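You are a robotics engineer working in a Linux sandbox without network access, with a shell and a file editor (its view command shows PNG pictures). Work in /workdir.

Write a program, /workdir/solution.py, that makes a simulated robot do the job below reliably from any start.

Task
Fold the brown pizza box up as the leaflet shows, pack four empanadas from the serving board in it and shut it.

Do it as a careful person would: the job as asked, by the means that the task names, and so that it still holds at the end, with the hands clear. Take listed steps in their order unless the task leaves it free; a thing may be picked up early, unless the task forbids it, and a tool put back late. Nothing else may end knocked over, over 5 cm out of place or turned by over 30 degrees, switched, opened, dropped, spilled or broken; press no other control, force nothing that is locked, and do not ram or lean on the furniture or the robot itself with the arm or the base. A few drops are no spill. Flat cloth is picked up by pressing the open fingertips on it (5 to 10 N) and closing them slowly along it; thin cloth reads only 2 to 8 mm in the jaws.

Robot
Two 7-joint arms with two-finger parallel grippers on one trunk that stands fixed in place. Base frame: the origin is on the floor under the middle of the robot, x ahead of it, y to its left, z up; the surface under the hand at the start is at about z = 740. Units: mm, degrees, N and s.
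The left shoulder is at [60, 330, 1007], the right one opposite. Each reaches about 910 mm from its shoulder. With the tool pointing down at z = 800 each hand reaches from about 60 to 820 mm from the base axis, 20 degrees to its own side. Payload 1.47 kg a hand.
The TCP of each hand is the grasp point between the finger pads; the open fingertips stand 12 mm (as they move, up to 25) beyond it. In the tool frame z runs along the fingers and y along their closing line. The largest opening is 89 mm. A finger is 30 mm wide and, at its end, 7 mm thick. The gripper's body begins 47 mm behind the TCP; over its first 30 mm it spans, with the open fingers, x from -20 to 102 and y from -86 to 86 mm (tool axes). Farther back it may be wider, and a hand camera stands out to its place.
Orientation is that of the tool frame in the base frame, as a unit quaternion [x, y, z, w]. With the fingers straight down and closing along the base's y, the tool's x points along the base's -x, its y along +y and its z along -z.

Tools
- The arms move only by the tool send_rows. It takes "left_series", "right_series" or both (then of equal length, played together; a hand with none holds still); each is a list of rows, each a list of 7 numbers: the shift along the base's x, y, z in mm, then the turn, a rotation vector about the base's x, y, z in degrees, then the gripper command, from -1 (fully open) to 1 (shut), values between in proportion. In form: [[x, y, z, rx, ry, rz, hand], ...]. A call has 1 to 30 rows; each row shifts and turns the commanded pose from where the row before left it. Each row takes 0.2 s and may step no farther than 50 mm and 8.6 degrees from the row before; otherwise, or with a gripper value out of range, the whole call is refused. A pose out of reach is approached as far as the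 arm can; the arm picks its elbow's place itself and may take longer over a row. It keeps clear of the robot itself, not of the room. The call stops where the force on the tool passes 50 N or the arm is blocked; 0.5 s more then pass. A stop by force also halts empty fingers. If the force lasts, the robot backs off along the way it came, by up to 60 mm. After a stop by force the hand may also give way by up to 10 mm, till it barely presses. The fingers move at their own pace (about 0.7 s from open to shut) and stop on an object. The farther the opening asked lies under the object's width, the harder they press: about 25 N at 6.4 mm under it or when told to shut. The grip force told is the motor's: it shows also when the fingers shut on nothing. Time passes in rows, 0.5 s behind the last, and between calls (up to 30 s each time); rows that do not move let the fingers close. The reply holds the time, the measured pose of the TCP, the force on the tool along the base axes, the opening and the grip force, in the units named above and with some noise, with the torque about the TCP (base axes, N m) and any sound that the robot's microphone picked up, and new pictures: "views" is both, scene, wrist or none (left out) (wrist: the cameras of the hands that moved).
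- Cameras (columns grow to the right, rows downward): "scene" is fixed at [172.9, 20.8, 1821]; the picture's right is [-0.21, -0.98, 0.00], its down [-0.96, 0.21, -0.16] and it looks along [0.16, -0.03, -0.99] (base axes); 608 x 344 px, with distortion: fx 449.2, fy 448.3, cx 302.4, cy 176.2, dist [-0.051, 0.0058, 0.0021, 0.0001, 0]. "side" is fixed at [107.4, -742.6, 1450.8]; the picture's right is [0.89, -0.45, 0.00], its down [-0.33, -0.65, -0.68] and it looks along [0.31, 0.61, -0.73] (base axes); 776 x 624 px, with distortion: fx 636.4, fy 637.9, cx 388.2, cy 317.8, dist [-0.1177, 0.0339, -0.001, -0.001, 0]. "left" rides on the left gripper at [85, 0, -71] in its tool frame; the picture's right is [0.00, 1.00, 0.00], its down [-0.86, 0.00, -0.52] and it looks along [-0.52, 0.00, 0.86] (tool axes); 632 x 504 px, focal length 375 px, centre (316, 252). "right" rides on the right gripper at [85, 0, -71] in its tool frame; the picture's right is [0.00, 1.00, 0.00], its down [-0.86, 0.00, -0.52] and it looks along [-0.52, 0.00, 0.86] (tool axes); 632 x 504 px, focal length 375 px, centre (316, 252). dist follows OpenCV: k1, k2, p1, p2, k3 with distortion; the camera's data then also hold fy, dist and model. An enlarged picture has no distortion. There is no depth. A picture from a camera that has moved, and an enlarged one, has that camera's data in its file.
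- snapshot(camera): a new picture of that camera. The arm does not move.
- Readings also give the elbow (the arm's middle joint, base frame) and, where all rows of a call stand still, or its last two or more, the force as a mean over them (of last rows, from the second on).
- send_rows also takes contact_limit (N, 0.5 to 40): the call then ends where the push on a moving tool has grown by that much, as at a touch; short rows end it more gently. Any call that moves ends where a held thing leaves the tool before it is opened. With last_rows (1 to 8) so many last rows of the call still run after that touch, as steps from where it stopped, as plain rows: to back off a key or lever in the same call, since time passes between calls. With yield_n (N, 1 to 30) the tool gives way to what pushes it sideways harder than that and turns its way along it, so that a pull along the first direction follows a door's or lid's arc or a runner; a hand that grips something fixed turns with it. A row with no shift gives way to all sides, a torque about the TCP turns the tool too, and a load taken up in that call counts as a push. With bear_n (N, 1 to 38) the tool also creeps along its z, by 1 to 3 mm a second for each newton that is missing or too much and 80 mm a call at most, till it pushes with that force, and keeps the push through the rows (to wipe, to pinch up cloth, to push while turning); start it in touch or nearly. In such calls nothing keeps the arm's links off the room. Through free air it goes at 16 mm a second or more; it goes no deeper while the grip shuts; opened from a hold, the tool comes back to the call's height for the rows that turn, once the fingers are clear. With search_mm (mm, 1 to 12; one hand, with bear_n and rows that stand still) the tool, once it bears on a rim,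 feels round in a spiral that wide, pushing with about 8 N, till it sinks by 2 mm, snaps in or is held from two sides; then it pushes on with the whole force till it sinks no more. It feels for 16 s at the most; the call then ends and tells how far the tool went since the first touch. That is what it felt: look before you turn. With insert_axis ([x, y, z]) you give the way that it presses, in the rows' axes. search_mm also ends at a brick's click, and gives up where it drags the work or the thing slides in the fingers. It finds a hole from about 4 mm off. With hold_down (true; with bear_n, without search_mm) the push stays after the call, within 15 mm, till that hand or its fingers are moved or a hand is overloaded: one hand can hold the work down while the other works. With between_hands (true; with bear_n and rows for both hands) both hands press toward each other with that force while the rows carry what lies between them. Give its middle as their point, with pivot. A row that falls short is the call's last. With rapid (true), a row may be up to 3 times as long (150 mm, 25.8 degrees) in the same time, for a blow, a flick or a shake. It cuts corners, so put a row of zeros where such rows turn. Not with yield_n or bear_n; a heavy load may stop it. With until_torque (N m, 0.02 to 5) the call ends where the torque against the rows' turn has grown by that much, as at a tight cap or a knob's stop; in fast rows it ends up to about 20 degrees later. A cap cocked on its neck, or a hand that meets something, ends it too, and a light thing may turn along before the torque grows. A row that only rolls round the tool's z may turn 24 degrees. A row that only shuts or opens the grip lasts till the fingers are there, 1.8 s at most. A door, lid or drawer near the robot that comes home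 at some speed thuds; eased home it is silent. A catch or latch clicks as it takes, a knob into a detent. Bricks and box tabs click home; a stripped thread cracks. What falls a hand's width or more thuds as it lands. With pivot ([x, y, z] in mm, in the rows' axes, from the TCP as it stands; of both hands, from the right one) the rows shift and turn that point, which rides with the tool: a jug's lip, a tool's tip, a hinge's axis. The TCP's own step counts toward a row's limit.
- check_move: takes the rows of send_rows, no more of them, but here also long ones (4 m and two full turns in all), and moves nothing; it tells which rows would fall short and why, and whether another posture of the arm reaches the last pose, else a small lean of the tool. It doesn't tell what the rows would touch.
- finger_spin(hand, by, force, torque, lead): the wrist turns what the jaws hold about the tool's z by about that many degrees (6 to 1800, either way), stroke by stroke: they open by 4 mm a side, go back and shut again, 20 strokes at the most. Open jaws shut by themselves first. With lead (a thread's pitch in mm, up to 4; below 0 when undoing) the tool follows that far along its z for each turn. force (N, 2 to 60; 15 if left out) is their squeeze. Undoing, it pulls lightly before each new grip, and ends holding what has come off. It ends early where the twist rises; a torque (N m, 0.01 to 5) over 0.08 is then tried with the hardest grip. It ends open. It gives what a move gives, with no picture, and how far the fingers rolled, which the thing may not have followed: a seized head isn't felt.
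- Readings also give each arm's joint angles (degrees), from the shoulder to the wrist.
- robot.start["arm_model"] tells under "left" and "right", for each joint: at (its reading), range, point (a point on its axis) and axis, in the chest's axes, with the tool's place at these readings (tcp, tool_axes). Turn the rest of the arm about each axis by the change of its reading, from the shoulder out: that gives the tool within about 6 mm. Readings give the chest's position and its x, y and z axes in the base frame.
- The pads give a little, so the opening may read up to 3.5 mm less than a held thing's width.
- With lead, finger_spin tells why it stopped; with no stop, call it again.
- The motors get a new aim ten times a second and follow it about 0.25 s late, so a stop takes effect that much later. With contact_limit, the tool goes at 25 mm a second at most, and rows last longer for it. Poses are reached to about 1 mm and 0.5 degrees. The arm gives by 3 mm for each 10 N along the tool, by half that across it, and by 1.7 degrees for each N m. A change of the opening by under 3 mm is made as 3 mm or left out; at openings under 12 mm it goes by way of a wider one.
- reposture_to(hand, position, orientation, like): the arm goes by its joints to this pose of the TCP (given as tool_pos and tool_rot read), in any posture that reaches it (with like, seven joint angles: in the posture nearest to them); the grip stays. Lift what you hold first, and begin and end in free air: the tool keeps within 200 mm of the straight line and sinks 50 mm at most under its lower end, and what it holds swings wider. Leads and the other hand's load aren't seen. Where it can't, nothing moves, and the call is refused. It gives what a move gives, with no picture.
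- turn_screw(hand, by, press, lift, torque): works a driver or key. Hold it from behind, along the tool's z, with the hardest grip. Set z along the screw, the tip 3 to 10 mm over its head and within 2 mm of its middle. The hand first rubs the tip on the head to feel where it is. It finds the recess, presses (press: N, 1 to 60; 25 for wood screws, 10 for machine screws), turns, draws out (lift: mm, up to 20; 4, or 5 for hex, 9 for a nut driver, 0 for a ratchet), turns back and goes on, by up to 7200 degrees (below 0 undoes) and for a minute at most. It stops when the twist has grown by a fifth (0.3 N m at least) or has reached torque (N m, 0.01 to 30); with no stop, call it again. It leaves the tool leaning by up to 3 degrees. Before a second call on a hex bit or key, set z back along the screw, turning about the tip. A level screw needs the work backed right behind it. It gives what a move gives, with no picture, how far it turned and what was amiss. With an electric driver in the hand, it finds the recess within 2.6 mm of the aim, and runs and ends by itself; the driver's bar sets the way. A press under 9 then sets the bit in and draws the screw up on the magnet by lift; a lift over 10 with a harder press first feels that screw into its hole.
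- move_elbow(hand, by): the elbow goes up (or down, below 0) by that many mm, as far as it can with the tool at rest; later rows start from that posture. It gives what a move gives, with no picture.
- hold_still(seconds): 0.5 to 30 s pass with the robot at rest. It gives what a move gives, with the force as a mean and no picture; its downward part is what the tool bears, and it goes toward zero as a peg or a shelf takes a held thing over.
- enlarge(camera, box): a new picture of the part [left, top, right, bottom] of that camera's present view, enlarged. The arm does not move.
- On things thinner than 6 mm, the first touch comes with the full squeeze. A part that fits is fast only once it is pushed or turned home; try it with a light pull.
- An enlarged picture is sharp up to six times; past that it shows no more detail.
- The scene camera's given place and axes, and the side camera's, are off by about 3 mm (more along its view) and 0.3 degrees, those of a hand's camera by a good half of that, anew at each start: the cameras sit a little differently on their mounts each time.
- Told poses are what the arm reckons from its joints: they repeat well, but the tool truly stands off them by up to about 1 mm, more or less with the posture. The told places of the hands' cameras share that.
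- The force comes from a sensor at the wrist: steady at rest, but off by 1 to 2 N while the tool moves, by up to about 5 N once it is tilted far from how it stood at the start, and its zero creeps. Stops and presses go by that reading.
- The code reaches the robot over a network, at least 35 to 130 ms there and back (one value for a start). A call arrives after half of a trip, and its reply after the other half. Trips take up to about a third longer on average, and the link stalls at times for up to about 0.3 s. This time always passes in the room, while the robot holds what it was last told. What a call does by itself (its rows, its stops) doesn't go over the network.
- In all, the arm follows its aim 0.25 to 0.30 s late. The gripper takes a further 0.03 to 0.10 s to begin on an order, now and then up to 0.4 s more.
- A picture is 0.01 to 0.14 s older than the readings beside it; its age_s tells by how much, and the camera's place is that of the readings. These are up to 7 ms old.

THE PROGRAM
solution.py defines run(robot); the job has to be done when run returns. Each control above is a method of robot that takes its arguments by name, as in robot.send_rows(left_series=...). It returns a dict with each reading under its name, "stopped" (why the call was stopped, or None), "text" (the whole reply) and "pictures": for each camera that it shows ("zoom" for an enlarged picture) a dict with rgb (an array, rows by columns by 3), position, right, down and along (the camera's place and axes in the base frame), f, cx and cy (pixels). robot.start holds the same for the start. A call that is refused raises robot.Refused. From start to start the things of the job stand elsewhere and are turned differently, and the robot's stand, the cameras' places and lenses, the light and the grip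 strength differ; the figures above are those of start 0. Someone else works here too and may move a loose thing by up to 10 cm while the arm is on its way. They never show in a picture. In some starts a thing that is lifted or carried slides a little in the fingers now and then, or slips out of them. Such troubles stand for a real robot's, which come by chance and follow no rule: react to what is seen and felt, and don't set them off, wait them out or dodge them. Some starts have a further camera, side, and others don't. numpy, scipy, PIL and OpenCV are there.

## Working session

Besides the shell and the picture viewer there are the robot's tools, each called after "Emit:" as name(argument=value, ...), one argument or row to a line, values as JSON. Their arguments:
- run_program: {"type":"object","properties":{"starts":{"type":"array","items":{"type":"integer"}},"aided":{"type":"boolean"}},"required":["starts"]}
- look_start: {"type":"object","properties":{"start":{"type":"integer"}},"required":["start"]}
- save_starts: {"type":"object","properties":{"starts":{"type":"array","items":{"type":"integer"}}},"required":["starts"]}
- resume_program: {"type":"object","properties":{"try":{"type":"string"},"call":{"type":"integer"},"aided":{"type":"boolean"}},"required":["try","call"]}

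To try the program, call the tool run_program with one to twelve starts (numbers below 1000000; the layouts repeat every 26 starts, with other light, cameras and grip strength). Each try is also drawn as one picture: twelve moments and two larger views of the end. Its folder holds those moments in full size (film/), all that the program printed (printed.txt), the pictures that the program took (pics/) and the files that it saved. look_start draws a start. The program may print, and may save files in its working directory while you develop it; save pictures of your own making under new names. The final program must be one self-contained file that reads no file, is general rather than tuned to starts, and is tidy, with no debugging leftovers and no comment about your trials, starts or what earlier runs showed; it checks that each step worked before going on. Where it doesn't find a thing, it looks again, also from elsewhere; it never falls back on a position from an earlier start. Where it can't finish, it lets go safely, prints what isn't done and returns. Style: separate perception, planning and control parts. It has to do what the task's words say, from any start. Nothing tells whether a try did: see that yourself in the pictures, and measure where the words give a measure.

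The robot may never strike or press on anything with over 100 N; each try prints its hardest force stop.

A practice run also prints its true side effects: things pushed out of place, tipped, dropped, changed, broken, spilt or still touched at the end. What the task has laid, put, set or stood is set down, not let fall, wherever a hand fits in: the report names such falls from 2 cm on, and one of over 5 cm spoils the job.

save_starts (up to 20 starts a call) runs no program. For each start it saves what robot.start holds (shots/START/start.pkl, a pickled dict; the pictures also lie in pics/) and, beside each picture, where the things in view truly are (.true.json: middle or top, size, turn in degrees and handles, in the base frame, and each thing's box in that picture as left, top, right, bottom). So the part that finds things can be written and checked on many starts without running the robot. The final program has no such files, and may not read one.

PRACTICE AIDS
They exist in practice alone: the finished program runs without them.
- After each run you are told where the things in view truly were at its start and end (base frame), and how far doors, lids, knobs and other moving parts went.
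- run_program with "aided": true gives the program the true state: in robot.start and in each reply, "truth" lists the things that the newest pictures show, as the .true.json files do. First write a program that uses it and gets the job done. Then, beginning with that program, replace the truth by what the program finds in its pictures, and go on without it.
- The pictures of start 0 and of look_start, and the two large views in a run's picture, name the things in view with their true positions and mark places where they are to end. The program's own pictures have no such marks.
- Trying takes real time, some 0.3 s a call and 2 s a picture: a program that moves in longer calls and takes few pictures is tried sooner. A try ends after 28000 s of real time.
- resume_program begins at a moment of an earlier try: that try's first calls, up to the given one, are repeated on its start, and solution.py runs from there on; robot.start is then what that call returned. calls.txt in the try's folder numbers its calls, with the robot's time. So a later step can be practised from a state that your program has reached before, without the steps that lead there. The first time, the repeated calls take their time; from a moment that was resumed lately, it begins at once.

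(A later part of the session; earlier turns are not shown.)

Emit:
run_program(
  starts=[0,2,5,7,10,13,1,3,4,6,8,9],
  aided=true,
)

```text
start 0: the program ran to its end; ended at 358 s after 294 calls; force stops 0; side effects: none; picture: runs/056_start0/film.png
truly, at the start (base frame, mm): brown pizza box middle [403.0, -128.0, 741.0], turned 168.0 degrees; empanada middle [354.0, 238.0, 766.0], turned 140.0 degrees; brown pizza box inside top [402.0, -130.0, 743.0], turned 168.0 degrees; empanada middle [411.0, 289.0, 766.0], turned 133.0 degrees; empanada middle [306.0, 179.0, 766.0], turned 135.0 degrees; empanada middle [455.0, 351.0, 766.0], turned 142.0 degrees; brown pizza box left front ear middle [567.0, -53.0, 741.0], turned to -0.0 degrees (shut 90.0, open 0.0); leaflet middle [724.0, -73.0, 873.0], turned -79.0 degrees; brown pizza box left side middle [545.0, -159.0, 741.0], turned to 0.0 degrees (shut 90.0, open 0.0); brown pizza box front wall middle [425.0, -25.0, 741.0], turned to -0.0 degrees (shut 90.0, open 0.0); brown pizza box wall top middle [430.0, 2.0, 741.0], turned to -0.0 degrees (shut 90.0, open 0.0); serving board middle [383.0, 266.0, 746.0], turned 138.0 degrees; brown pizza box inner wall middle [436.0, 28.0, 741.0], turned to -0.0 degrees (shut 90.0, open 0.0); brown pizza box left back ear middle [523.0, -261.0, 741.0], turned to 0.0 degrees (shut 90.0, open 0.0); brown pizza box back wall middle [381.0, -232.0, 741.0], turned to -0.0 degrees (shut 90.0, open 0.0); brown pizza box right front ear middle [283.0, 7.0, 741.0], turned to -0.0 degrees (shut 90.0, open 0.0)
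truly, at the end (base frame, mm): brown pizza box middle [403.0, -128.0, 741.0], turned 168.0 degrees; empanada middle [352.0, 241.0, 766.0], turned 144.0 degrees; brown pizza box inside top [402.0, -130.0, 743.0], turned 168.0 degrees; empanada middle [412.0, 290.0, 766.0], turned 133.0 degrees; empanada middle [306.0, 182.0, 766.0], turned 132.0 degrees; empanada middle [452.0, 354.0, 766.0], turned 142.0 degrees; serving board middle [383.0, 266.0, 746.0], turned 138.0 degrees; brown pizza box inner wall middle [436.0, 28.0, 741.0], turned to -0.0 degrees (shut 90.0, open 0.0); brown pizza box wall top middle [430.0, 2.0, 741.0], turned to -0.0 degrees (shut 90.0, open 0.0); brown pizza box front wall middle [425.0, -25.0, 741.0], turned to -0.0 degrees (shut 90.0, open 0.0); brown pizza box right front ear middle [283.0, 7.0, 741.0], turned to -0.0 degrees (shut 90.0, open 0.0); brown pizza box left lid wing middle [492.0, -361.0, 741.0], turned to 0.0 degrees (shut 90.0, open 0.0)
truly, parts that move: brown pizza box left front ear turns from 90 (shut) to 0 (open) degrees: -0 at the start, -0 to -0 on the way, -0 at the end; brown pizza box left side turns from 90 (shut) to 0 (open) degrees: 0 at the start, 0 to 0 on the way, 0 at the end; brown pizza box front wall turns from 90 (shut) to 0 (open) degrees: -0 at the start, -0 to -0 on the way, -0 at the end; brown pizza box wall top turns from 90 (shut) to 0 (open) degrees: -0 at the start, -0 to -0 on the way, -0 at the end; brown pizza box inner wall turns from 90 (shut) to 0 (open) degrees: -0 at the start, -0 to -0 on the way, -0 at the end; brown pizza box left back ear turns from 90 (shut) to 0 (open) degrees: 0 at the start, 0 to 0 on the way, 0 at the end; brown pizza box back wall turns from 90 (shut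) to 0 (open) degrees: -0 at the start, -0 to -0 on the way, -0 at the end; brown pizza box right front ear turns from 90 (shut) to 0 (open) degrees: -0 at the start, -0 to -0 on the way, -0 at the end

start 2: the program ran to its end; ended at 367 s after 290 calls; force stops 0; side effects: none; picture: runs/056_start2/film.png
truly, at the start (base frame, mm): brown pizza box middle [370.0, -91.0, 741.0], turned 178.0 degrees; empanada middle [529.0, 251.0, 766.0], turned 107.0 degrees; brown pizza box inside top [370.0, -93.0, 743.0], turned 178.0 degrees; empanada middle [308.0, 194.0, 766.0], turned 100.0 degrees; empanada middle [457.0, 226.0, 766.0], turned 98.0 degrees; empanada middle [381.0, 216.0, 766.0], turned 105.0 degrees; brown pizza box left side middle [516.0, -96.0, 741.0], turned to 0.0 degrees (shut 90.0, open 0.0); brown pizza box left front ear middle [518.0, 12.0, 741.0], turned to -0.0 degrees (shut 90.0, open 0.0); brown pizza box left back ear middle [512.0, -201.0, 741.0], turned to 0.0 degrees (shut 90.0, open 0.0); brown pizza box front wall middle [373.0, 14.0, 741.0], turned to -0.0 degrees (shut 90.0, open 0.0); brown pizza box back wall middle [367.0, -197.0, 741.0], turned to -0.0 degrees (shut 90.0, open 0.0); brown pizza box wall top middle [374.0, 42.0, 741.0], turned to -0.0 degrees (shut 90.0, open 0.0); brown pizza box inner wall middle [375.0, 68.0, 741.0], turned to -0.0 degrees (shut 90.0, open 0.0); serving board middle [421.0, 222.0, 746.0], turned 103.0 degrees; brown pizza box left lid wing middle [499.0, -305.0, 741.0], turned to 0.0 degrees (shut 90.0, open 0.0); brown pizza box lid middle [364.0, -298.0, 741.0], turned to 0.0 degrees (shut 90.0, open 0.0)
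truly, at the end (base frame, mm): brown pizza box middle [370.0, -91.0, 741.0], turned 178.0 degrees; empanada middle [529.0, 253.0, 766.0], turned 107.0 degrees; brown pizza box inside top [370.0, -93.0, 743.0], turned 178.0 degrees; empanada middle [309.0, 195.0, 766.0], turned 110.0 degrees; empanada middle [459.0, 226.0, 766.0], turned 98.0 degrees; empanada middle [383.0, 215.0, 766.0], turned 105.0 degrees; serving board middle [421.0, 222.0, 746.0], turned 103.0 degrees; brown pizza box inner wall middle [375.0, 68.0, 741.0], turned to -0.0 degrees (shut 90.0, open 0.0); brown pizza box left front ear middle [518.0, 12.0, 741.0], turned to -0.0 degrees (shut 90.0, open 0.0); brown pizza box wall top middle [374.0, 42.0, 741.0], turned to -0.0 degrees (shut 90.0, open 0.0); brown pizza box front wall middle [373.0, 14.0, 741.0], turned to -0.0 degrees (shut 90.0, open 0.0); brown pizza box left side middle [516.0, -96.0, 741.0], turned to 0.0 degrees (shut 90.0, open 0.0); brown pizza box right front ear middle [228.0, 20.0, 741.0], turned to -0.0 degrees (shut 90.0, open 0.0); brown pizza box left lid wing middle [499.0, -305.0, 741.0], turned to 0.0 degrees (shut 90.0, open 0.0)
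truly, parts that move: brown pizza box left side turns from 90 (shut) to 0 (open) degrees: 0 at the start, 0 to 0 on the way, 0 at the end; brown pizza box left front ear turns from 90 (shut) to 0 (open) degrees: -0 at the start, -0 to -0 on the way, -0 at the end; brown pizza box left back ear turns from 90 (shut) to 0 (open) degrees: 0 at the start, 0 to 0 on the way, 0 at the end; brown pizza box front wall turns from 90 (shut) to 0 (open) degrees: -0 at the start, -0 to -0 on the way, -0 at the end; brown pizza box back wall turns from 90 (shut) to 0 (open) degrees: -0 at the start, -0 to -0 on the way, -0 at the end; brown pizza box wall top turns from 90 (shut) to 0 (open) degrees: -0 at the start, -0 to -0 on the way, -0 at the end; brown pizza box inner wall turns from 90 (shut) to 0 (open) degrees: -0 at the start, -0 to -0 on the way, -0 at the end; brown pizza box left lid wing turns from 90 (shut) to 0 (open) degrees: 0 at the start, 0 to 0 on the way, 0 at the end

start 5: the program ran to its end; ended at 350 s after 284 calls; force stops 0; side effects: emp broken; emp broken; picture: runs/056_start5/film.png
truly, at the start (base frame, mm): brown pizza box middle [474.0, -145.0, 741.0], turned 167.0 degrees; empanada middle [600.0, 308.0, 766.0], turned -149.0 degrees; brown pizza box inside top [474.0, -147.0, 743.0], turned 167.0 degrees; empanada middle [548.0, 364.0, 766.0], turned -140.0 degrees; empanada middle [687.0, 184.0, 766.0], turned -147.0 degrees; empanada middle [639.0, 242.0, 766.0], turned -142.0 degrees; brown pizza box front wall middle [499.0, -42.0, 741.0], turned to -0.0 degrees (shut 90.0, open 0.0); brown pizza box wall top middle [505.0, -16.0, 741.0], turned to -0.0 degrees (shut 90.0, open 0.0); brown pizza box right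 side middle [333.0, -112.0, 741.0], turned to 0.0 degrees (shut 90.0, open 0.0); brown pizza box inner wall middle [512.0, 10.0, 741.0], turned to -0.0 degrees (shut 90.0, open 0.0); brown pizza box right front ear middle [358.0, -7.0, 741.0], turned to -0.0 degrees (shut 90.0, open 0.0); brown pizza box back wall middle [450.0, -248.0, 741.0], turned to -0.0 degrees (shut 90.0, open 0.0); serving board middle [617.0, 276.0, 746.0], turned -144.0 degrees; brown pizza box right back ear middle [309.0, -214.0, 741.0], turned to 0.0 degrees (shut 90.0, open 0.0); brown pizza box left side middle [616.0, -179.0, 741.0], turned to 0.0 degrees (shut 90.0, open 0.0); brown pizza box left front ear middle [641.0, -75.0, 741.0], turned to -0.0 degrees (shut 90.0, open 0.0)
truly, at the end (base frame, mm): brown pizza box middle [474.0, -145.0, 741.0], turned 167.0 degrees; empanada middle [600.0, 307.0, 766.0], turned -149.0 degrees; brown pizza box inside top [474.0, -147.0, 743.0], turned 167.0 degrees; empanada middle [551.0, 366.0, 766.0], turned -134.0 degrees; empanada middle [690.0, 183.0, 766.0], turned -144.0 degrees; empanada middle [638.0, 241.0, 766.0], turned -143.0 degrees; serving board middle [617.0, 276.0, 746.0], turned -144.0 degrees; brown pizza box inner wall middle [512.0, 10.0, 741.0], turned to -0.0 degrees (shut 90.0, open 0.0); brown pizza box left front ear middle [641.0, -75.0, 741.0], turned to -0.0 degrees (shut 90.0, open 0.0); brown pizza box wall top middle [505.0, -16.0, 741.0], turned to -0.0 degrees (shut 90.0, open 0.0); brown pizza box front wall middle [499.0, -42.0, 741.0], turned to -0.0 degrees (shut 90.0, open 0.0); leaflet middle [800.0, -182.0, 873.0], turned -98.0 degrees; brown pizza box left side middle [616.0, -179.0, 741.0], turned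 to 0.0 degrees (shut 90.0, open 0.0); brown pizza box right front ear middle [358.0, -7.0, 741.0], turned to -0.0 degrees (shut 90.0, open 0.0); brown pizza box lid middle [427.0, -346.0, 741.0], turned to 0.0 degrees (shut 90.0, open 0.0)
truly, parts that move: brown pizza box front wall turns from 90 (shut) to 0 (open) degrees: -0 at the start, -0 to -0 on the way, -0 at the end; brown pizza box wall top turns from 90 (shut) to 0 (open) degrees: -0 at the start, -0 to -0 on the way, -0 at the end; brown pizza box right side turns from 90 (shut) to 0 (open) degrees: 0 at the start, 0 to 0 on the way, 0 at the end; brown pizza box inner wall turns from 90 (shut) to 0 (open) degrees: -0 at the start, -0 to -0 on the way, -0 at the end; brown pizza box right front ear turns from 90 (shut) to 0 (open) degrees: -0 at the start, -0 to -0 on the way, -0 at the end; brown pizza box back wall turns from 90 (shut) to 0 (open) degrees: -0 at the start, -0 to -0 on the way, -0 at the end; brown pizza box right back ear turns from 90 (shut) to 0 (open) degrees: 0 at the start, 0 to 0 on the way, 0 at the end; brown pizza box left side turns from 90 (shut) to 0 (open) degrees: 0 at the start, 0 to 0 on the way, 0 at the end

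start 7: the program ran to its end; ended at 365 s after 293 calls; force stops 0; side effects: emp broken; picture: runs/056_start7/film.png
truly, at the start (base frame, mm): brown pizza box middle [390.0, -146.0, 741.0], turned 163.0 degrees; empanada middle [453.0, 289.0, 766.0], turned 56.0 degrees; brown pizza box inside top [390.0, -148.0, 743.0], turned 163.0 degrees; empanada middle [576.0, 200.0, 766.0], turned 58.0 degrees; empanada middle [389.0, 330.0, 766.0], turned 51.0 degrees; empanada middle [510.0, 238.0, 766.0], turned 49.0 degrees; brown pizza box left back ear middle [498.0, -290.0, 741.0], turned to 0.0 degrees (shut 90.0, open 0.0); brown pizza box left lid wing middle [457.0, -386.0, 741.0], turned to 0.0 degrees (shut 90.0, open 0.0); brown pizza box left side middle [529.0, -189.0, 741.0], turned to 0.0 degrees (shut 90.0, open 0.0); leaflet middle [725.0, -141.0, 873.0], turned -98.0 degrees; brown pizza box back wall middle [359.0, -247.0, 741.0], turned to -0.0 degrees (shut 90.0, open 0.0); brown pizza box lid middle [329.0, -343.0, 741.0], turned to 0.0 degrees (shut 90.0, open 0.0); brown pizza box left front ear middle [561.0, -87.0, 741.0], turned to -0.0 degrees (shut 90.0, open 0.0); serving board middle [484.0, 263.0, 746.0], turned 54.0 degrees; brown pizza box lid flap middle [300.0, -435.0, 741.0], turned to 0.0 degrees (shut 90.0, open 0.0); brown pizza box front wall middle [422.0, -45.0, 741.0], turned to -0.0 degrees (shut 90.0, open 0.0)
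truly, at the end (base frame, mm): brown pizza box middle [390.0, -146.0, 741.0], turned 163.0 degrees; empanada middle [453.0, 289.0, 766.0], turned 56.0 degrees; brown pizza box inside top [390.0, -148.0, 743.0], turned 163.0 degrees; empanada middle [576.0, 200.0, 766.0], turned 57.0 degrees; empanada middle [390.0, 331.0, 766.0], turned 51.0 degrees; empanada middle [508.0, 237.0, 766.0], turned 49.0 degrees; serving board middle [484.0, 263.0, 746.0], turned 54.0 degrees; brown pizza box inner wall middle [438.0, 7.0, 741.0], turned to -0.0 degrees (shut 90.0, open 0.0); brown pizza box wall top middle [430.0, -19.0, 741.0], turned to -0.0 degrees (shut 90.0, open 0.0); brown pizza box left front ear middle [561.0, -87.0, 741.0], turned to -0.0 degrees (shut 90.0, open 0.0); brown pizza box front wall middle [422.0, -45.0, 741.0], turned to -0.0 degrees (shut 90.0, open 0.0); leaflet middle [725.0, -141.0, 873.0], turned -98.0 degrees; brown pizza box right front ear middle [283.0, 0.0, 741.0], turned to -0.0 degrees (shut 90.0, open 0.0); brown pizza box left side middle [529.0, -189.0, 741.0], turned to 0.0 degrees (shut 90.0, open 0.0); brown pizza box left back ear middle [498.0, -290.0, 741.0], turned to 0.0 degrees (shut 90.0, open 0.0); brown pizza box left lid wing middle [457.0, -386.0, 741.0], turned to 0.0 degrees (shut 90.0, open 0.0)
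truly, parts that move: brown pizza box left back ear turns from 90 (shut) to 0 (open) degrees: 0 at the start, 0 to 0 on the way, 0 at the end; brown pizza box left lid wing turns from 90 (shut) to 0 (open) degrees: 0 at the start, 0 to 0 on the way, 0 at the end; brown pizza box left side turns from 90 (shut) to 0 (open) degrees: 0 at the start, 0 to 0 on the way, 0 at the end; brown pizza box back wall turns from 90 (shut) to 0 (open) degrees: -0 at the start, -0 to -0 on the way, -0 at the end; brown pizza box lid turns from 90 (shut) to 0 (open) degrees: 0 at the start, 0 to 0 on the way, 0 at the end; brown pizza box left front ear turns from 90 (shut) to 0 (open) degrees: -0 at the start, -0 to -0 on the way, -0 at the end; brown pizza box lid flap turns from 90 (shut) to 0 (open) degrees: 0 at the start, 0 to 0 on the way, 0 at the end; brown pizza box front wall turns from 90 (shut) to 0 (open) degrees: -0 at the start, -0 to -0 on the way, -0 at the end

start 10: the program ran to its end; ended at 382 s after 295 calls; force stops 0; side effects: emp broken; picture: runs/056_start10/film.png
truly, at the start (base frame, mm): brown pizza box middle [422.0, -211.0, 741.0], turned 179.0 degrees; empanada middle [331.0, 89.0, 766.0], turned -91.0 degrees; brown pizza box inside top [422.0, -213.0, 743.0], turned 179.0 degrees; empanada middle [408.0, 91.0, 766.0], turned -100.0 degrees; empanada middle [483.0, 76.0, 766.0], turned -93.0 degrees; empanada middle [559.0, 74.0, 766.0], turned -98.0 degrees; serving board middle [443.0, 83.0, 746.0], turned -95.0 degrees; brown pizza box inner wall middle [423.0, -51.0, 741.0], turned to -0.0 degrees (shut 90.0, open 0.0); brown pizza box back wall middle [421.0, -317.0, 741.0], turned to -0.0 degrees (shut 90.0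, open 0.0); brown pizza box right side middle [276.0, -210.0, 741.0], turned to 0.0 degrees (shut 90.0, open 0.0); brown pizza box right back ear middle [275.0, -315.0, 741.0], turned to 0.0 degrees (shut 90.0, open 0.0); brown pizza box wall top middle [423.0, -78.0, 741.0], turned to -0.0 degrees (shut 90.0, open 0.0); brown pizza box front wall middle [423.0, -106.0, 741.0], turned to -0.0 degrees (shut 90.0, open 0.0); brown pizza box lid middle [420.0, -418.0, 741.0], turned to 0.0 degrees (shut 90.0, open 0.0); brown pizza box left side middle [567.0, -213.0, 741.0], turned to 0.0 degrees (shut 90.0, open 0.0); brown pizza box right front ear middle [277.0, -102.0, 741.0], turned to -0.0 degrees (shut 90.0, open 0.0)
truly, at the end (base frame, mm): brown pizza box middle [422.0, -211.0, 741.0], turned 179.0 degrees; empanada middle [333.0, 88.0, 766.0], turned -87.0 degrees; brown pizza box inside top [422.0, -213.0, 743.0], turned 179.0 degrees; empanada middle [410.0, 91.0, 766.0], turned -94.0 degrees; empanada middle [484.0, 77.0, 766.0], turned -93.0 degrees; empanada middle [559.0, 71.0, 766.0], turned -98.0 degrees; serving board middle [443.0, 83.0, 746.0], turned -95.0 degrees; brown pizza box left front ear middle [568.0, -105.0, 741.0], turned to -0.0 degrees (shut 90.0, open 0.0); brown pizza box inner wall middle [423.0, -51.0, 741.0], turned to -0.0 degrees (shut 90.0, open 0.0); brown pizza box wall top middle [423.0, -78.0, 741.0], turned to -0.0 degrees (shut 90.0, open 0.0); brown pizza box front wall middle [423.0, -106.0, 741.0], turned to -0.0 degrees (shut 90.0, open 0.0); brown pizza box left side middle [567.0, -213.0, 741.0], turned to 0.0 degrees (shut 90.0, open 0.0); brown pizza box right front ear middle [277.0, -102.0, 741.0], turned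 to -0.0 degrees (shut 90.0, open 0.0); brown pizza box left back ear middle [566.0, -318.0, 741.0], turned to 0.0 degrees (shut 90.0, open 0.0); brown pizza box right side middle [276.0, -210.0, 741.0], turned to 0.0 degrees (shut 90.0, open 0.0); leaflet middle [741.0, -321.0, 873.0], turned -89.0 degrees
truly, parts that move: brown pizza box inner wall turns from 90 (shut) to 0 (open) degrees: -0 at the start, -0 to -0 on the way, -0 at the end; brown pizza box back wall turns from 90 (shut) to 0 (open) degrees: -0 at the start, -0 to -0 on the way, -0 at the end; brown pizza box right side turns from 90 (shut) to 0 (open) degrees: 0 at the start, 0 to 0 on the way, 0 at the end; brown pizza box right back ear turns from 90 (shut) to 0 (open) degrees: 0 at the start, 0 to 0 on the way, 0 at the end; brown pizza box wall top turns from 90 (shut) to 0 (open) degrees: -0 at the start, -0 to -0 on the way, -0 at the end; brown pizza box front wall turns from 90 (shut) to 0 (open) degrees: -0 at the start, -0 to -0 on the way, -0 at the end; brown pizza box lid turns from 90 (shut) to 0 (open) degrees: 0 at the start, 0 to 0 on the way, 0 at the end; brown pizza box left side turns from 90 (shut) to 0 (open) degrees: 0 at the start, 0 to 0 on the way, 0 at the end

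start 13: the program ran to its end; ended at 392 s after 294 calls; force stops 0; side effects: none; picture: runs/056_start13/film.png
truly, at the start (base frame, mm): brown pizza box middle [439.0, -190.0, 741.0], turned 148.0 degrees; empanada middle [488.0, 142.0, 766.0], turned -146.0 degrees; brown pizza box inside top [438.0, -192.0, 743.0], turned 148.0 degrees; empanada middle [439.0, 200.0, 766.0], turned -141.0 degrees; empanada middle [400.0, 266.0, 766.0], turned -148.0 degrees; empanada middle [348.0, 322.0, 766.0], turned -139.0 degrees; serving board middle [418.0, 234.0, 746.0], turned -143.0 degrees; brown pizza box front wall middle [495.0, -100.0, 741.0], turned to -0.0 degrees (shut 90.0, open 0.0); brown pizza box wall top middle [509.0, -77.0, 741.0], turned to -0.0 degrees (shut 90.0, open 0.0); brown pizza box back wall middle [384.0, -280.0, 741.0], turned to -0.0 degrees (shut 90.0, open 0.0); brown pizza box right side middle [315.0, -114.0, 741.0], turned to 0.0 degrees (shut 90.0, open 0.0); brown pizza box inner wall middle [523.0, -54.0, 741.0], turned to -0.0 degrees (shut 90.0, open 0.0); brown pizza box right front ear middle [372.0, -22.0, 741.0], turned to -0.0 degrees (shut 90.0, open 0.0); brown pizza box left side middle [563.0, -266.0, 741.0], turned to 0.0 degrees (shut 90.0, open 0.0); brown pizza box right back ear middle [260.0, -204.0, 741.0], turned to 0.0 degrees (shut 90.0, open 0.0); brown pizza box left front ear middle [619.0, -175.0, 741.0], turned to -0.0 degrees (shut 90.0, open 0.0)
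truly, at the end (base frame, mm): brown pizza box middle [439.0, -190.0, 741.0], turned 148.0 degrees; empanada middle [487.0, 144.0, 766.0], turned -145.0 degrees; brown pizza box inside top [438.0, -192.0, 743.0], turned 148.0 degrees; empanada middle [438.0, 200.0, 766.0], turned -142.0 degrees; empanada middle [399.0, 266.0, 766.0], turned -149.0 degrees; empanada middle [347.0, 322.0, 766.0], turned -139.0 degrees; serving board middle [418.0, 234.0, 746.0], turned -143.0 degrees; brown pizza box inner wall middle [523.0, -54.0, 741.0], turned to -0.0 degrees (shut 90.0, open 0.0); brown pizza box right front ear middle [372.0, -22.0, 741.0], turned to -0.0 degrees (shut 90.0, open 0.0); brown pizza box wall top middle [509.0, -77.0, 741.0], turned to -0.0 degrees (shut 90.0, open 0.0); brown pizza box front wall middle [495.0, -100.0, 741.0], turned to -0.0 degrees (shut 90.0, open 0.0); brown pizza box right side middle [315.0, -114.0, 741.0], turned to 0.0 degrees (shut 90.0, open 0.0); leaflet middle [760.0, -110.0, 873.0], turned -77.0 degrees; brown pizza box left front ear middle [619.0, -175.0, 741.0], turned to -0.0 degrees (shut 90.0, open 0.0); brown pizza box left back ear middle [508.0, -356.0, 741.0], turned to 0.0 degrees (shut 90.0, open 0.0); brown pizza box right back ear middle [260.0, -204.0, 741.0], turned to 0.0 degrees (shut 90.0, open 0.0)
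truly, parts that move: brown pizza box front wall turns from 90 (shut) to 0 (open) degrees: -0 at the start, -0 to -0 on the way, -0 at the end; brown pizza box wall top turns from 90 (shut) to 0 (open) degrees: -0 at the start, -0 to -0 on the way, -0 at the end; brown pizza box back wall turns from 90 (shut) to 0 (open) degrees: -0 at the start, -0 to -0 on the way, -0 at the end; brown pizza box right side turns from 90 (shut) to 0 (open) degrees: 0 at the start, 0 to 0 on the way, 0 at the end; brown pizza box inner wall turns from 90 (shut) to 0 (open) degrees: -0 at the start, -0 to -0 on the way, -0 at the end; brown pizza box right front ear turns from 90 (shut) to 0 (open) degrees: -0 at the start, -0 to -0 on the way, -0 at the end; brown pizza box left side turns from 90 (shut) to 0 (open) degrees: 0 at the start, 0 to 0 on the way, 0 at the end; brown pizza box right back ear turns from 90 (shut) to 0 (open) degrees: 0 at the start, 0 to 0 on the way, 0 at the end

start 1: the program ran to its end; ended at 355 s after 293 calls; force stops 0; side effects: none; picture: runs/056_start1/film.png
truly, at the start (base frame, mm): brown pizza box middle [392.0, -201.0, 741.0], turned -170.0 degrees; empanada middle [423.0, 223.0, 766.0], turned -3.0 degrees; brown pizza box inside top [392.0, -202.0, 743.0], turned -170.0 degrees; empanada middle [425.0, 299.0, 766.0], turned -8.0 degrees; empanada middle [412.0, 71.0, 766.0], turned -1.0 degrees; empanada middle [410.0, 148.0, 766.0], turned -10.0 degrees; brown pizza box front wall middle [373.0, -96.0, 741.0], turned to -0.0 degrees (shut 90.0, open 0.0); brown pizza box left front ear middle [516.0, -69.0, 741.0], turned to -0.0 degrees (shut 90.0, open 0.0); brown pizza box wall top middle [369.0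, -69.0, 741.0], turned to -0.0 degrees (shut 90.0, open 0.0); brown pizza box left side middle [535.0, -175.0, 741.0], turned to 0.0 degrees (shut 90.0, open 0.0); brown pizza box inner wall middle [364.0, -43.0, 741.0], turned to -0.0 degrees (shut 90.0, open 0.0); serving board middle [417.0, 183.0, 746.0], turned -5.0 degrees; brown pizza box back wall middle [411.0, -305.0, 741.0], turned to -0.0 degrees (shut 90.0, open 0.0); brown pizza box left back ear middle [554.0, -279.0, 741.0], turned to 0.0 degrees (shut 90.0, open 0.0); brown pizza box right side middle [249.0, -226.0, 741.0], turned to 0.0 degrees (shut 90.0, open 0.0); leaflet middle [746.0, -238.0, 873.0], turned -93.0 degrees
truly, at the end (base frame, mm): brown pizza box middle [392.0, -201.0, 741.0], turned -170.0 degrees; empanada middle [427.0, 226.0, 766.0], turned 2.0 degrees; brown pizza box inside top [392.0, -202.0, 743.0], turned -170.0 degrees; empanada middle [427.0, 300.0, 766.0], turned -4.0 degrees; empanada middle [412.0, 73.0, 766.0], turned 0.0 degrees; empanada middle [411.0, 151.0, 766.0], turned -4.0 degrees; serving board middle [417.0, 183.0, 746.0], turned -5.0 degrees; brown pizza box inner wall middle [364.0, -43.0, 741.0], turned to -0.0 degrees (shut 90.0, open 0.0); brown pizza box wall top middle [369.0, -69.0, 741.0], turned to -0.0 degrees (shut 90.0, open 0.0); brown pizza box left front ear middle [516.0, -69.0, 741.0], turned to -0.0 degrees (shut 90.0, open 0.0); brown pizza box front wall middle [373.0, -96.0, 741.0], turned to -0.0 degrees (shut 90.0, open 0.0); brown pizza box back wall middle [411.0, -305.0, 741.0], turned to -0.0 degrees (shut 90.0, open 0.0)
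truly, parts that move: brown pizza box front wall turns from 90 (shut) to 0 (open) degrees: -0 at the start, -0 to -0 on the way, -0 at the end; brown pizza box left front ear turns from 90 (shut) to 0 (open) degrees: -0 at the start, -0 to -0 on the way, -0 at the end; brown pizza box wall top turns from 90 (shut) to 0 (open) degrees: -0 at the start, -0 to -0 on the way, -0 at the end; brown pizza box left side turns from 90 (shut) to 0 (open) degrees: 0 at the start, 0 to 0 on the way, 0 at the end; brown pizza box inner wall turns from 90 (shut) to 0 (open) degrees: -0 at the start, -0 to -0 on the way, -0 at the end; brown pizza box back wall turns from 90 (shut) to 0 (open) degrees: -0 at the start, -0 to -0 on the way, -0 at the end; brown pizza box left back ear turns from 90 (shut) to 0 (open) degrees: 0 at the start, 0 to 0 on the way, 0 at the end; brown pizza box right side turns from 90 (shut) to 0 (open) degrees: 0 at the start, 0 to 0 on the way, 0 at the end

start 3: the program ran to its end; ended at 366 s after 285 calls; force stops 0; side effects: emp broken; emp broken; emp broken; emp broken; picture: runs/056_start3/film.png
truly, at the start (base frame, mm): brown pizza box middle [382.0, -225.0, 741.0], turned 170.0 degrees; empanada middle [417.0, 169.0, 766.0], turned 96.0 degrees; brown pizza box inside top [382.0, -226.0, 743.0], turned 170.0 degrees; empanada middle [490.0, 192.0, 766.0], turned 105.0 degrees; empanada middle [341.0, 162.0, 766.0], turned 103.0 degrees; empanada middle [267.0, 143.0, 766.0], turned 98.0 degrees; brown pizza box front wall middle [400.0, -120.0, 741.0], turned to -0.0 degrees (shut 90.0, open 0.0); brown pizza box wall top middle [405.0, -93.0, 741.0], turned to -0.0 degrees (shut 90.0, open 0.0); brown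 pizza box inner wall middle [410.0, -67.0, 741.0], turned to -0.0 degrees (shut 90.0, open 0.0); brown pizza box left front ear middle [544.0, -144.0, 741.0], turned to -0.0 degrees (shut 90.0, open 0.0); serving board middle [381.0, 167.0, 746.0], turned 101.0 degrees; brown pizza box left side middle [526.0, -250.0, 741.0], turned to 0.0 degrees (shut 90.0, open 0.0); leaflet middle [720.0, -158.0, 873.0], turned -84.0 degrees; brown pizza box right front ear middle [257.0, -94.0, 741.0], turned to -0.0 degrees (shut 90.0, open 0.0); brown pizza box back wall middle [364.0, -329.0, 741.0], turned to -0.0 degrees (shut 90.0, open 0.0); brown pizza box right side middle [239.0, -200.0, 741.0], turned to 0.0 degrees (shut 90.0, open 0.0)
truly, at the end (base frame, mm): brown pizza box middle [382.0, -225.0, 741.0], turned 170.0 degrees; empanada middle [416.0, 169.0, 766.0], turned 100.0 degrees; brown pizza box inside top [382.0, -226.0, 743.0], turned 170.0 degrees; empanada middle [489.0, 191.0, 766.0], turned 105.0 degrees; empanada middle [339.0, 163.0, 766.0], turned 103.0 degrees; empanada middle [266.0, 142.0, 766.0], turned 100.0 degrees; serving board middle [381.0, 167.0, 746.0], turned 101.0 degrees; brown pizza box inner wall middle [410.0, -67.0, 741.0], turned to -0.0 degrees (shut 90.0, open 0.0); brown pizza box wall top middle [405.0, -93.0, 741.0], turned to -0.0 degrees (shut 90.0, open 0.0); brown pizza box front wall middle [400.0, -120.0, 741.0], turned to -0.0 degrees (shut 90.0, open 0.0); brown pizza box left front ear middle [544.0, -144.0, 741.0], turned to -0.0 degrees (shut 90.0, open 0.0); brown pizza box right front ear middle [257.0, -94.0, 741.0], turned to -0.0 degrees (shut 90.0, open 0.0); leaflet middle [720.0, -158.0, 873.0], turned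 -84.0 degrees; brown pizza box left back ear middle [507.0, -353.0, 741.0], turned to 0.0 degrees (shut 90.0, open 0.0)
truly, parts that move: brown pizza box front wall turns from 90 (shut) to 0 (open) degrees: -0 at the start, -0 to -0 on the way, -0 at the end; brown pizza box wall top turns from 90 (shut) to 0 (open) degrees: -0 at the start, -0 to -0 on the way, -0 at the end; brown pizza box inner wall turns from 90 (shut) to 0 (open) degrees: -0 at the start, -0 to -0 on the way, -0 at the end; brown pizza box left front ear turns from 90 (shut) to 0 (open) degrees: -0 at the start, -0 to -0 on the way, -0 at the end; brown pizza box left side turns from 90 (shut) to 0 (open) degrees: 0 at the start, 0 to 0 on the way, 0 at the end; brown pizza box right front ear turns from 90 (shut) to 0 (open) degrees: -0 at the start, -0 to -0 on the way, -0 at the end; brown pizza box back wall turns from 90 (shut) to 0 (open) degrees: -0 at the start, -0 to -0 on the way, -0 at the end; brown pizza box right side turns from 90 (shut) to 0 (open) degrees: 0 at the start, 0 to 0 on the way, 0 at the end

start 4: the program ran to its end; ended at 351 s after 295 calls; force stops 0; side effects: none; picture: runs/056_start4/film.png
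truly, at the start (base frame, mm): brown pizza box middle [492.0, -173.0, 741.0], turned 174.0 degrees; empanada middle [417.0, 116.0, 766.0], turned -81.0 degrees; brown pizza box inside top [491.0, -175.0, 743.0], turned 174.0 degrees; empanada middle [565.0, 151.0, 766.0], turned -79.0 degrees; empanada middle [345.0, 89.0, 766.0], turned -72.0 degrees; empanada middle [492.0, 127.0, 766.0], turned -74.0 degrees; brown pizza box back wall middle [480.0, -278.0, 741.0], turned to -0.0 degrees (shut 90.0, open 0.0); serving board middle [453.0, 120.0, 746.0], turned -76.0 degrees; brown pizza box left back ear middle [625.0, -293.0, 741.0], turned to 0.0 degrees (shut 90.0, open 0.0); brown pizza box left side middle [636.0, -188.0, 741.0], turned to 0.0 degrees (shut 90.0, open 0.0); brown pizza box lid middle [470.0, -378.0, 741.0], turned to 0.0 degrees (shut 90.0, open 0.0); brown pizza box left lid wing middle [604.0, -396.0, 741.0], turned to 0.0 degrees (shut 90.0, open 0.0); brown pizza box front wall middle [503.0, -68.0, 741.0], turned to -0.0 degrees (shut 90.0, open 0.0); brown pizza box inner wall middle [509.0, -14.0, 741.0], turned to -0.0 degrees (shut 90.0, open 0.0); brown pizza box right back ear middle [336.0, -262.0, 741.0], turned to 0.0 degrees (shut 90.0, open 0.0); leaflet middle [795.0, -342.0, 873.0], turned -92.0 degrees
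truly, at the end (base frame, mm): brown pizza box middle [492.0, -173.0, 741.0], turned 174.0 degrees; empanada middle [419.0, 119.0, 766.0], turned -80.0 degrees; brown pizza box inside top [491.0, -175.0, 743.0], turned 174.0 degrees; empanada middle [567.0, 152.0, 766.0], turned -79.0 degrees; empanada middle [346.0, 91.0, 766.0], turned -71.0 degrees; empanada middle [494.0, 131.0, 766.0], turned -73.0 degrees; serving board middle [453.0, 120.0, 746.0], turned -76.0 degrees; brown pizza box inner wall middle [509.0, -14.0, 741.0], turned to -0.0 degrees (shut 90.0, open 0.0); brown pizza box wall top middle [506.0, -41.0, 741.0], turned to -0.0 degrees (shut 90.0, open 0.0); brown pizza box front wall middle [503.0, -68.0, 741.0], turned to -0.0 degrees (shut 90.0, open 0.0); brown pizza box left front ear middle [648.0, -82.0, 741.0], turned to -0.0 degrees (shut 90.0, open 0.0); brown pizza box right front ear middle [358.0, -51.0, 741.0], turned to -0.0 degrees (shut 90.0, open 0.0); brown pizza box left side middle [636.0, -188.0, 741.0], turned to 0.0 degrees (shut 90.0, open 0.0); brown pizza box right side middle [347.0, -157.0, 741.0], turned to 0.0 degrees (shut 90.0, open 0.0); brown pizza box lid middle [470.0, -378.0, 741.0], turned to 0.0 degrees (shut 90.0, open 0.0); brown pizza box back wall middle [480.0, -278.0, 741.0], turned to -0.0 degrees (shut 90.0, open 0.0)
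truly, parts that move: brown pizza box back wall turns from 90 (shut) to 0 (open) degrees: -0 at the start, -0 to -0 on the way, -0 at the end; brown pizza box left back ear turns from 90 (shut) to 0 (open) degrees: 0 at the start, 0 to 0 on the way, 0 at the end; brown pizza box left side turns from 90 (shut) to 0 (open) degrees: 0 at the start, 0 to 0 on the way, 0 at the end; brown pizza box lid turns from 90 (shut) to 0 (open) degrees: 0 at the start, 0 to 0 on the way, 0 at the end; brown pizza box left lid wing turns from 90 (shut) to 0 (open) degrees: 0 at the start, 0 to 0 on the way, 0 at the end; brown pizza box front wall turns from 90 (shut) to 0 (open) degrees: -0 at the start, -0 to -0 on the way, -0 at the end; brown pizza box inner wall turns from 90 (shut) to 0 (open) degrees: -0 at the start, -0 to -0 on the way, -0 at the end; brown pizza box right back ear turns from 90 (shut) to 0 (open) degrees: 0 at the start, 0 to 0 on the way, 0 at the end

start 6: the program ran to its end; ended at 412 s after 294 calls; force stops 0; side effects: emp broken; emp broken; picture: runs/056_start6/film.png
truly, at the start (base frame, mm): brown pizza box middle [432.0, -252.0, 741.0], turned -179.0 degrees; empanada middle [337.0, 186.0, 766.0], turned 62.0 degrees; brown pizza box inside top [432.0, -253.0, 743.0], turned -179.0 degrees; empanada middle [546.0, 95.0, 766.0], turned 69.0 degrees; empanada middle [473.0, 119.0, 766.0], turned 60.0 degrees; empanada middle [408.0, 158.0, 766.0], turned 67.0 degrees; serving board middle [443.0, 139.0, 746.0], turned 65.0 degrees; brown pizza box front wall middle [429.0, -146.0, 741.0], turned to -0.0 degrees (shut 90.0, open 0.0); brown pizza box wall top middle [428.0, -118.0, 741.0], turned to -0.0 degrees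 (shut 90.0, open 0.0); brown pizza box inner wall middle [428.0, -92.0, 741.0], turned to -0.0 degrees (shut 90.0, open 0.0); brown pizza box right front ear middle [284.0, -148.0, 741.0], turned to -0.0 degrees (shut 90.0, open 0.0); brown pizza box right side middle [286.0, -255.0, 741.0], turned to 0.0 degrees (shut 90.0, open 0.0); brown pizza box left front ear middle [575.0, -141.0, 741.0], turned to -0.0 degrees (shut 90.0, open 0.0); brown pizza box left side middle [577.0, -248.0, 741.0], turned to 0.0 degrees (shut 90.0, open 0.0); brown pizza box back wall middle [434.0, -357.0, 741.0], turned to -0.0 degrees (shut 90.0, open 0.0); brown pizza box right back ear middle [289.0, -360.0, 741.0], turned to 0.0 degrees (shut 90.0, open 0.0)
truly, at the end (base frame, mm): brown pizza box middle [432.0, -252.0, 741.0], turned -179.0 degrees; empanada middle [336.0, 184.0, 766.0], turned 62.0 degrees; brown pizza box inside top [432.0, -253.0, 743.0], turned -179.0 degrees; empanada middle [545.0, 94.0, 766.0], turned 70.0 degrees; empanada middle [473.0, 120.0, 766.0], turned 59.0 degrees; empanada middle [409.0, 161.0, 766.0], turned 69.0 degrees; serving board middle [443.0, 139.0, 746.0], turned 65.0 degrees; brown pizza box inner wall middle [428.0, -92.0, 741.0], turned to -0.0 degrees (shut 90.0, open 0.0); brown pizza box left front ear middle [575.0, -141.0, 741.0], turned to -0.0 degrees (shut 90.0, open 0.0); brown pizza box wall top middle [428.0, -118.0, 741.0], turned to -0.0 degrees (shut 90.0, open 0.0); brown pizza box front wall middle [429.0, -146.0, 741.0], turned to -0.0 degrees (shut 90.0, open 0.0); brown pizza box left side middle [577.0, -248.0, 741.0], turned to 0.0 degrees (shut 90.0, open 0.0); leaflet middle [746.0, -237.0, 873.0], turned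 -91.0 degrees; brown pizza box right front ear middle [284.0, -148.0, 741.0], turned to -0.0 degrees (shut 90.0, open 0.0); brown pizza box back wall middle [434.0, -357.0, 741.0], turned to -0.0 degrees (shut 90.0, open 0.0)
truly, parts that move: brown pizza box front wall turns from 90 (shut) to 0 (open) degrees: -0 at the start, -0 to -0 on the way, -0 at the end; brown pizza box wall top turns from 90 (shut) to 0 (open) degrees: -0 at the start, -0 to -0 on the way, -0 at the end; brown pizza box inner wall turns from 90 (shut) to 0 (open) degrees: -0 at the start, -0 to -0 on the way, -0 at the end; brown pizza box right front ear turns from 90 (shut) to 0 (open) degrees: -0 at the start, -0 to -0 on the way, -0 at the end; brown pizza box right side turns from 90 (shut) to 0 (open) degrees: 0 at the start, 0 to 0 on the way, 0 at the end; brown pizza box left front ear turns from 90 (shut) to 0 (open) degrees: -0 at the start, -0 to -0 on the way, -0 at the end; brown pizza box left side turns from 90 (shut) to 0 (open) degrees: 0 at the start, 0 to 0 on the way, 0 at the end; brown pizza box back wall turns from 90 (shut) to 0 (open) degrees: -0 at the start, -0 to -0 on the way, -0 at the end

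start 8: the program ran to its end; ended at 353 s after 293 calls; force stops 0; side effects: none; picture: runs/056_start8/film.png
truly, at the start (base frame, mm): brown pizza box middle [415.0, -231.0, 741.0], turned -180.0 degrees; empanada middle [468.0, 252.0, 766.0], turned 35.0 degrees; brown pizza box inside top [415.0, -233.0, 743.0], turned -180.0 degrees; empanada middle [559.0, 131.0, 766.0], turned 33.0 degrees; empanada middle [612.0, 76.0, 766.0], turned 42.0 degrees; empanada middle [518.0, 195.0, 766.0], turned 40.0 degrees; leaflet middle [785.0, -255.0, 873.0], turned -92.0 degrees; brown pizza box left side middle [561.0, -231.0, 741.0], turned to 0.0 degrees (shut 90.0, open 0.0); brown pizza box left back ear middle [561.0, -336.0, 741.0], turned to 0.0 degrees (shut 90.0, open 0.0); brown pizza box left front ear middle [561.0, -123.0, 741.0], turned to -0.0 degrees (shut 90.0, open 0.0); brown pizza box left lid wing middle [551.0, -440.0, 741.0], turned to 0.0 degrees (shut 90.0, open 0.0); brown pizza box back wall middle [415.0, -337.0, 741.0], turned to -0.0 degrees (shut 90.0, open 0.0); brown pizza box front wall middle [415.0, -125.0, 741.0], turned to -0.0 degrees (shut 90.0, open 0.0); serving board middle [541.0, 162.0, 746.0], turned 38.0 degrees; brown pizza box wall top middle [415.0, -98.0, 741.0], turned to -0.0 degrees (shut 90.0, open 0.0); brown pizza box lid middle [415.0, -437.0, 741.0], turned to 0.0 degrees (shut 90.0, open 0.0)
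truly, at the end (base frame, mm): brown pizza box middle [415.0, -231.0, 741.0], turned -180.0 degrees; empanada middle [469.0, 252.0, 766.0], turned 40.0 degrees; brown pizza box inside top [415.0, -233.0, 743.0], turned -180.0 degrees; empanada middle [560.0, 133.0, 766.0], turned 39.0 degrees; empanada middle [610.0, 76.0, 766.0], turned 42.0 degrees; empanada middle [516.0, 195.0, 766.0], turned 46.0 degrees; serving board middle [541.0, 162.0, 746.0], turned 38.0 degrees; brown pizza box left front ear middle [561.0, -123.0, 741.0], turned to -0.0 degrees (shut 90.0, open 0.0); brown pizza box inner wall middle [415.0, -71.0, 741.0], turned to -0.0 degrees (shut 90.0, open 0.0); brown pizza box wall top middle [415.0, -98.0, 741.0], turned to -0.0 degrees (shut 90.0, open 0.0); brown pizza box front wall middle [415.0, -125.0, 741.0], turned to -0.0 degrees (shut 90.0, open 0.0); brown pizza box left side middle [561.0, -231.0, 741.0], turned to 0.0 degrees (shut 90.0, open 0.0); leaflet middle [785.0, -255.0, 873.0], turned -92.0 degrees; brown pizza box right front ear middle [270.0, -124.0, 741.0], turned to -0.0 degrees (shut 90.0, open 0.0); brown pizza box left back ear middle [561.0, -336.0, 741.0], turned to 0.0 degrees (shut 90.0, open 0.0); brown pizza box back wall middle [415.0, -337.0, 741.0], turned to -0.0 degrees (shut 90.0, open 0.0)
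truly, parts that move: brown pizza box left side turns from 90 (shut) to 0 (open) degrees: 0 at the start, 0 to 0 on the way, 0 at the end; brown pizza box left back ear turns from 90 (shut) to 0 (open) degrees: 0 at the start, 0 to 0 on the way, 0 at the end; brown pizza box left front ear turns from 90 (shut) to 0 (open) degrees: -0 at the start, -0 to -0 on the way, -0 at the end; brown pizza box left lid wing turns from 90 (shut) to 0 (open) degrees: 0 at the start, 0 to 0 on the way, 0 at the end; brown pizza box back wall turns from 90 (shut) to 0 (open) degrees: -0 at the start, -0 to -0 on the way, -0 at the end; brown pizza box front wall turns from 90 (shut) to 0 (open) degrees: -0 at the start, -0 to -0 on the way, -0 at the end; brown pizza box wall top turns from 90 (shut) to 0 (open) degrees: -0 at the start, -0 to -0 on the way, -0 at the end; brown pizza box lid turns from 90 (shut) to 0 (open) degrees: 0 at the start, 0 to 0 on the way, 0 at the end

start 9: the program ran to its end; ended at 330 s after 262 calls; force stops 0; side effects: emp broken; picture: runs/056_start9/film.png
truly, at the start (base frame, mm): brown pizza box middle [427.0, -160.0, 741.0], turned -169.0 degrees; empanada middle [421.0, 195.0, 766.0], turned 60.0 degrees; brown pizza box inside top [428.0, -162.0, 743.0], turned -169.0 degrees; empanada middle [554.0, 123.0, 766.0], turned 58.0 degrees; empanada middle [626.0, 96.0, 766.0], turned 67.0 degrees; empanada middle [490.0, 164.0, 766.0], turned 65.0 degrees; brown pizza box back wall middle [447.0, -264.0, 741.0], turned to -0.0 degrees (shut 90.0, open 0.0); brown pizza box right side middle [284.0, -188.0, 741.0], turned to 0.0 degrees (shut 90.0, open 0.0); brown pizza box right back ear middle [305.0, -291.0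, 741.0], turned to 0.0 degrees (shut 90.0, open 0.0); brown pizza box front wall middle [407.0, -56.0, 741.0], turned to -0.0 degrees (shut 90.0, open 0.0); serving board middle [525.0, 144.0, 746.0], turned 63.0 degrees; brown pizza box lid middle [466.0, -363.0, 741.0], turned to 0.0 degrees (shut 90.0, open 0.0); brown pizza box left side middle [570.0, -133.0, 741.0], turned to 0.0 degrees (shut 90.0, open 0.0); brown pizza box wall top middle [402.0, -29.0, 741.0], turned to -0.0 degrees (shut 90.0, open 0.0); brown pizza box left back ear middle [590.0, -236.0, 741.0], turned to 0.0 degrees (shut 90.0, open 0.0); brown pizza box right front ear middle [264.0, -82.0, 741.0], turned to -0.0 degrees (shut 90.0, open 0.0)
truly, at the end (base frame, mm): brown pizza box middle [427.0, -160.0, 741.0], turned -169.0 degrees; empanada middle [419.0, 192.0, 766.0], turned 66.0 degrees; brown pizza box inside top [428.0, -162.0, 743.0], turned -169.0 degrees; empanada middle [553.0, 121.0, 766.0], turned 58.0 degrees; empanada middle [625.0, 97.0, 766.0], turned 67.0 degrees; empanada middle [491.0, 165.0, 766.0], turned 70.0 degrees; serving board middle [525.0, 143.0, 746.0], turned 63.0 degrees; brown pizza box left front ear middle [550.0, -27.0, 741.0], turned to -0.0 degrees (shut 90.0, open 0.0); brown pizza box left side middle [570.0, -133.0, 741.0], turned to 0.0 degrees (shut 90.0, open 0.0); brown pizza box inner wall middle [397.0, -3.0, 741.0], turned to -0.0 degrees (shut 90.0, open 0.0); brown pizza box wall top middle [402.0, -29.0, 741.0], turned to -0.0 degrees (shut 90.0, open 0.0); brown pizza box front wall middle [407.0, -56.0, 741.0], turned to -0.0 degrees (shut 90.0, open 0.0); brown pizza box left back ear middle [590.0, -236.0, 741.0], turned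 to 0.0 degrees (shut 90.0, open 0.0); leaflet middle [761.0, -294.0, 873.0], turned -94.0 degrees; brown pizza box right front ear middle [264.0, -82.0, 741.0], turned to -0.0 degrees (shut 90.0, open 0.0); brown pizza box back wall middle [447.0, -264.0, 741.0], turned to -0.0 degrees (shut 90.0, open 0.0)
truly, parts that move: brown pizza box back wall turns from 90 (shut) to 0 (open) degrees: -0 at the start, -0 to -0 on the way, -0 at the end; brown pizza box right side turns from 90 (shut) to 0 (open) degrees: 0 at the start, 0 to 0 on the way, 0 at the end; brown pizza box right back ear turns from 90 (shut) to 0 (open) degrees: 0 at the start, 0 to 0 on the way, 0 at the end; brown pizza box front wall turns from 90 (shut) to 0 (open) degrees: -0 at the start, -0 to -0 on the way, -0 at the end; brown pizza box lid turns from 90 (shut) to 0 (open) degrees: 0 at the start, 0 to 0 on the way, 0 at the end; brown pizza box left side turns from 90 (shut) to 0 (open) degrees: 0 at the start, 0 to 0 on the way, 0 at the end; brown pizza box wall top turns from 90 (shut) to 0 (open) degrees: -0 at the start, -0 to -0 on the way, -0 at the end; brown pizza box left back ear turns from 90 (shut) to 0 (open) degrees: 0 at the start, 0 to 0 on the way, 0 at the end
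```

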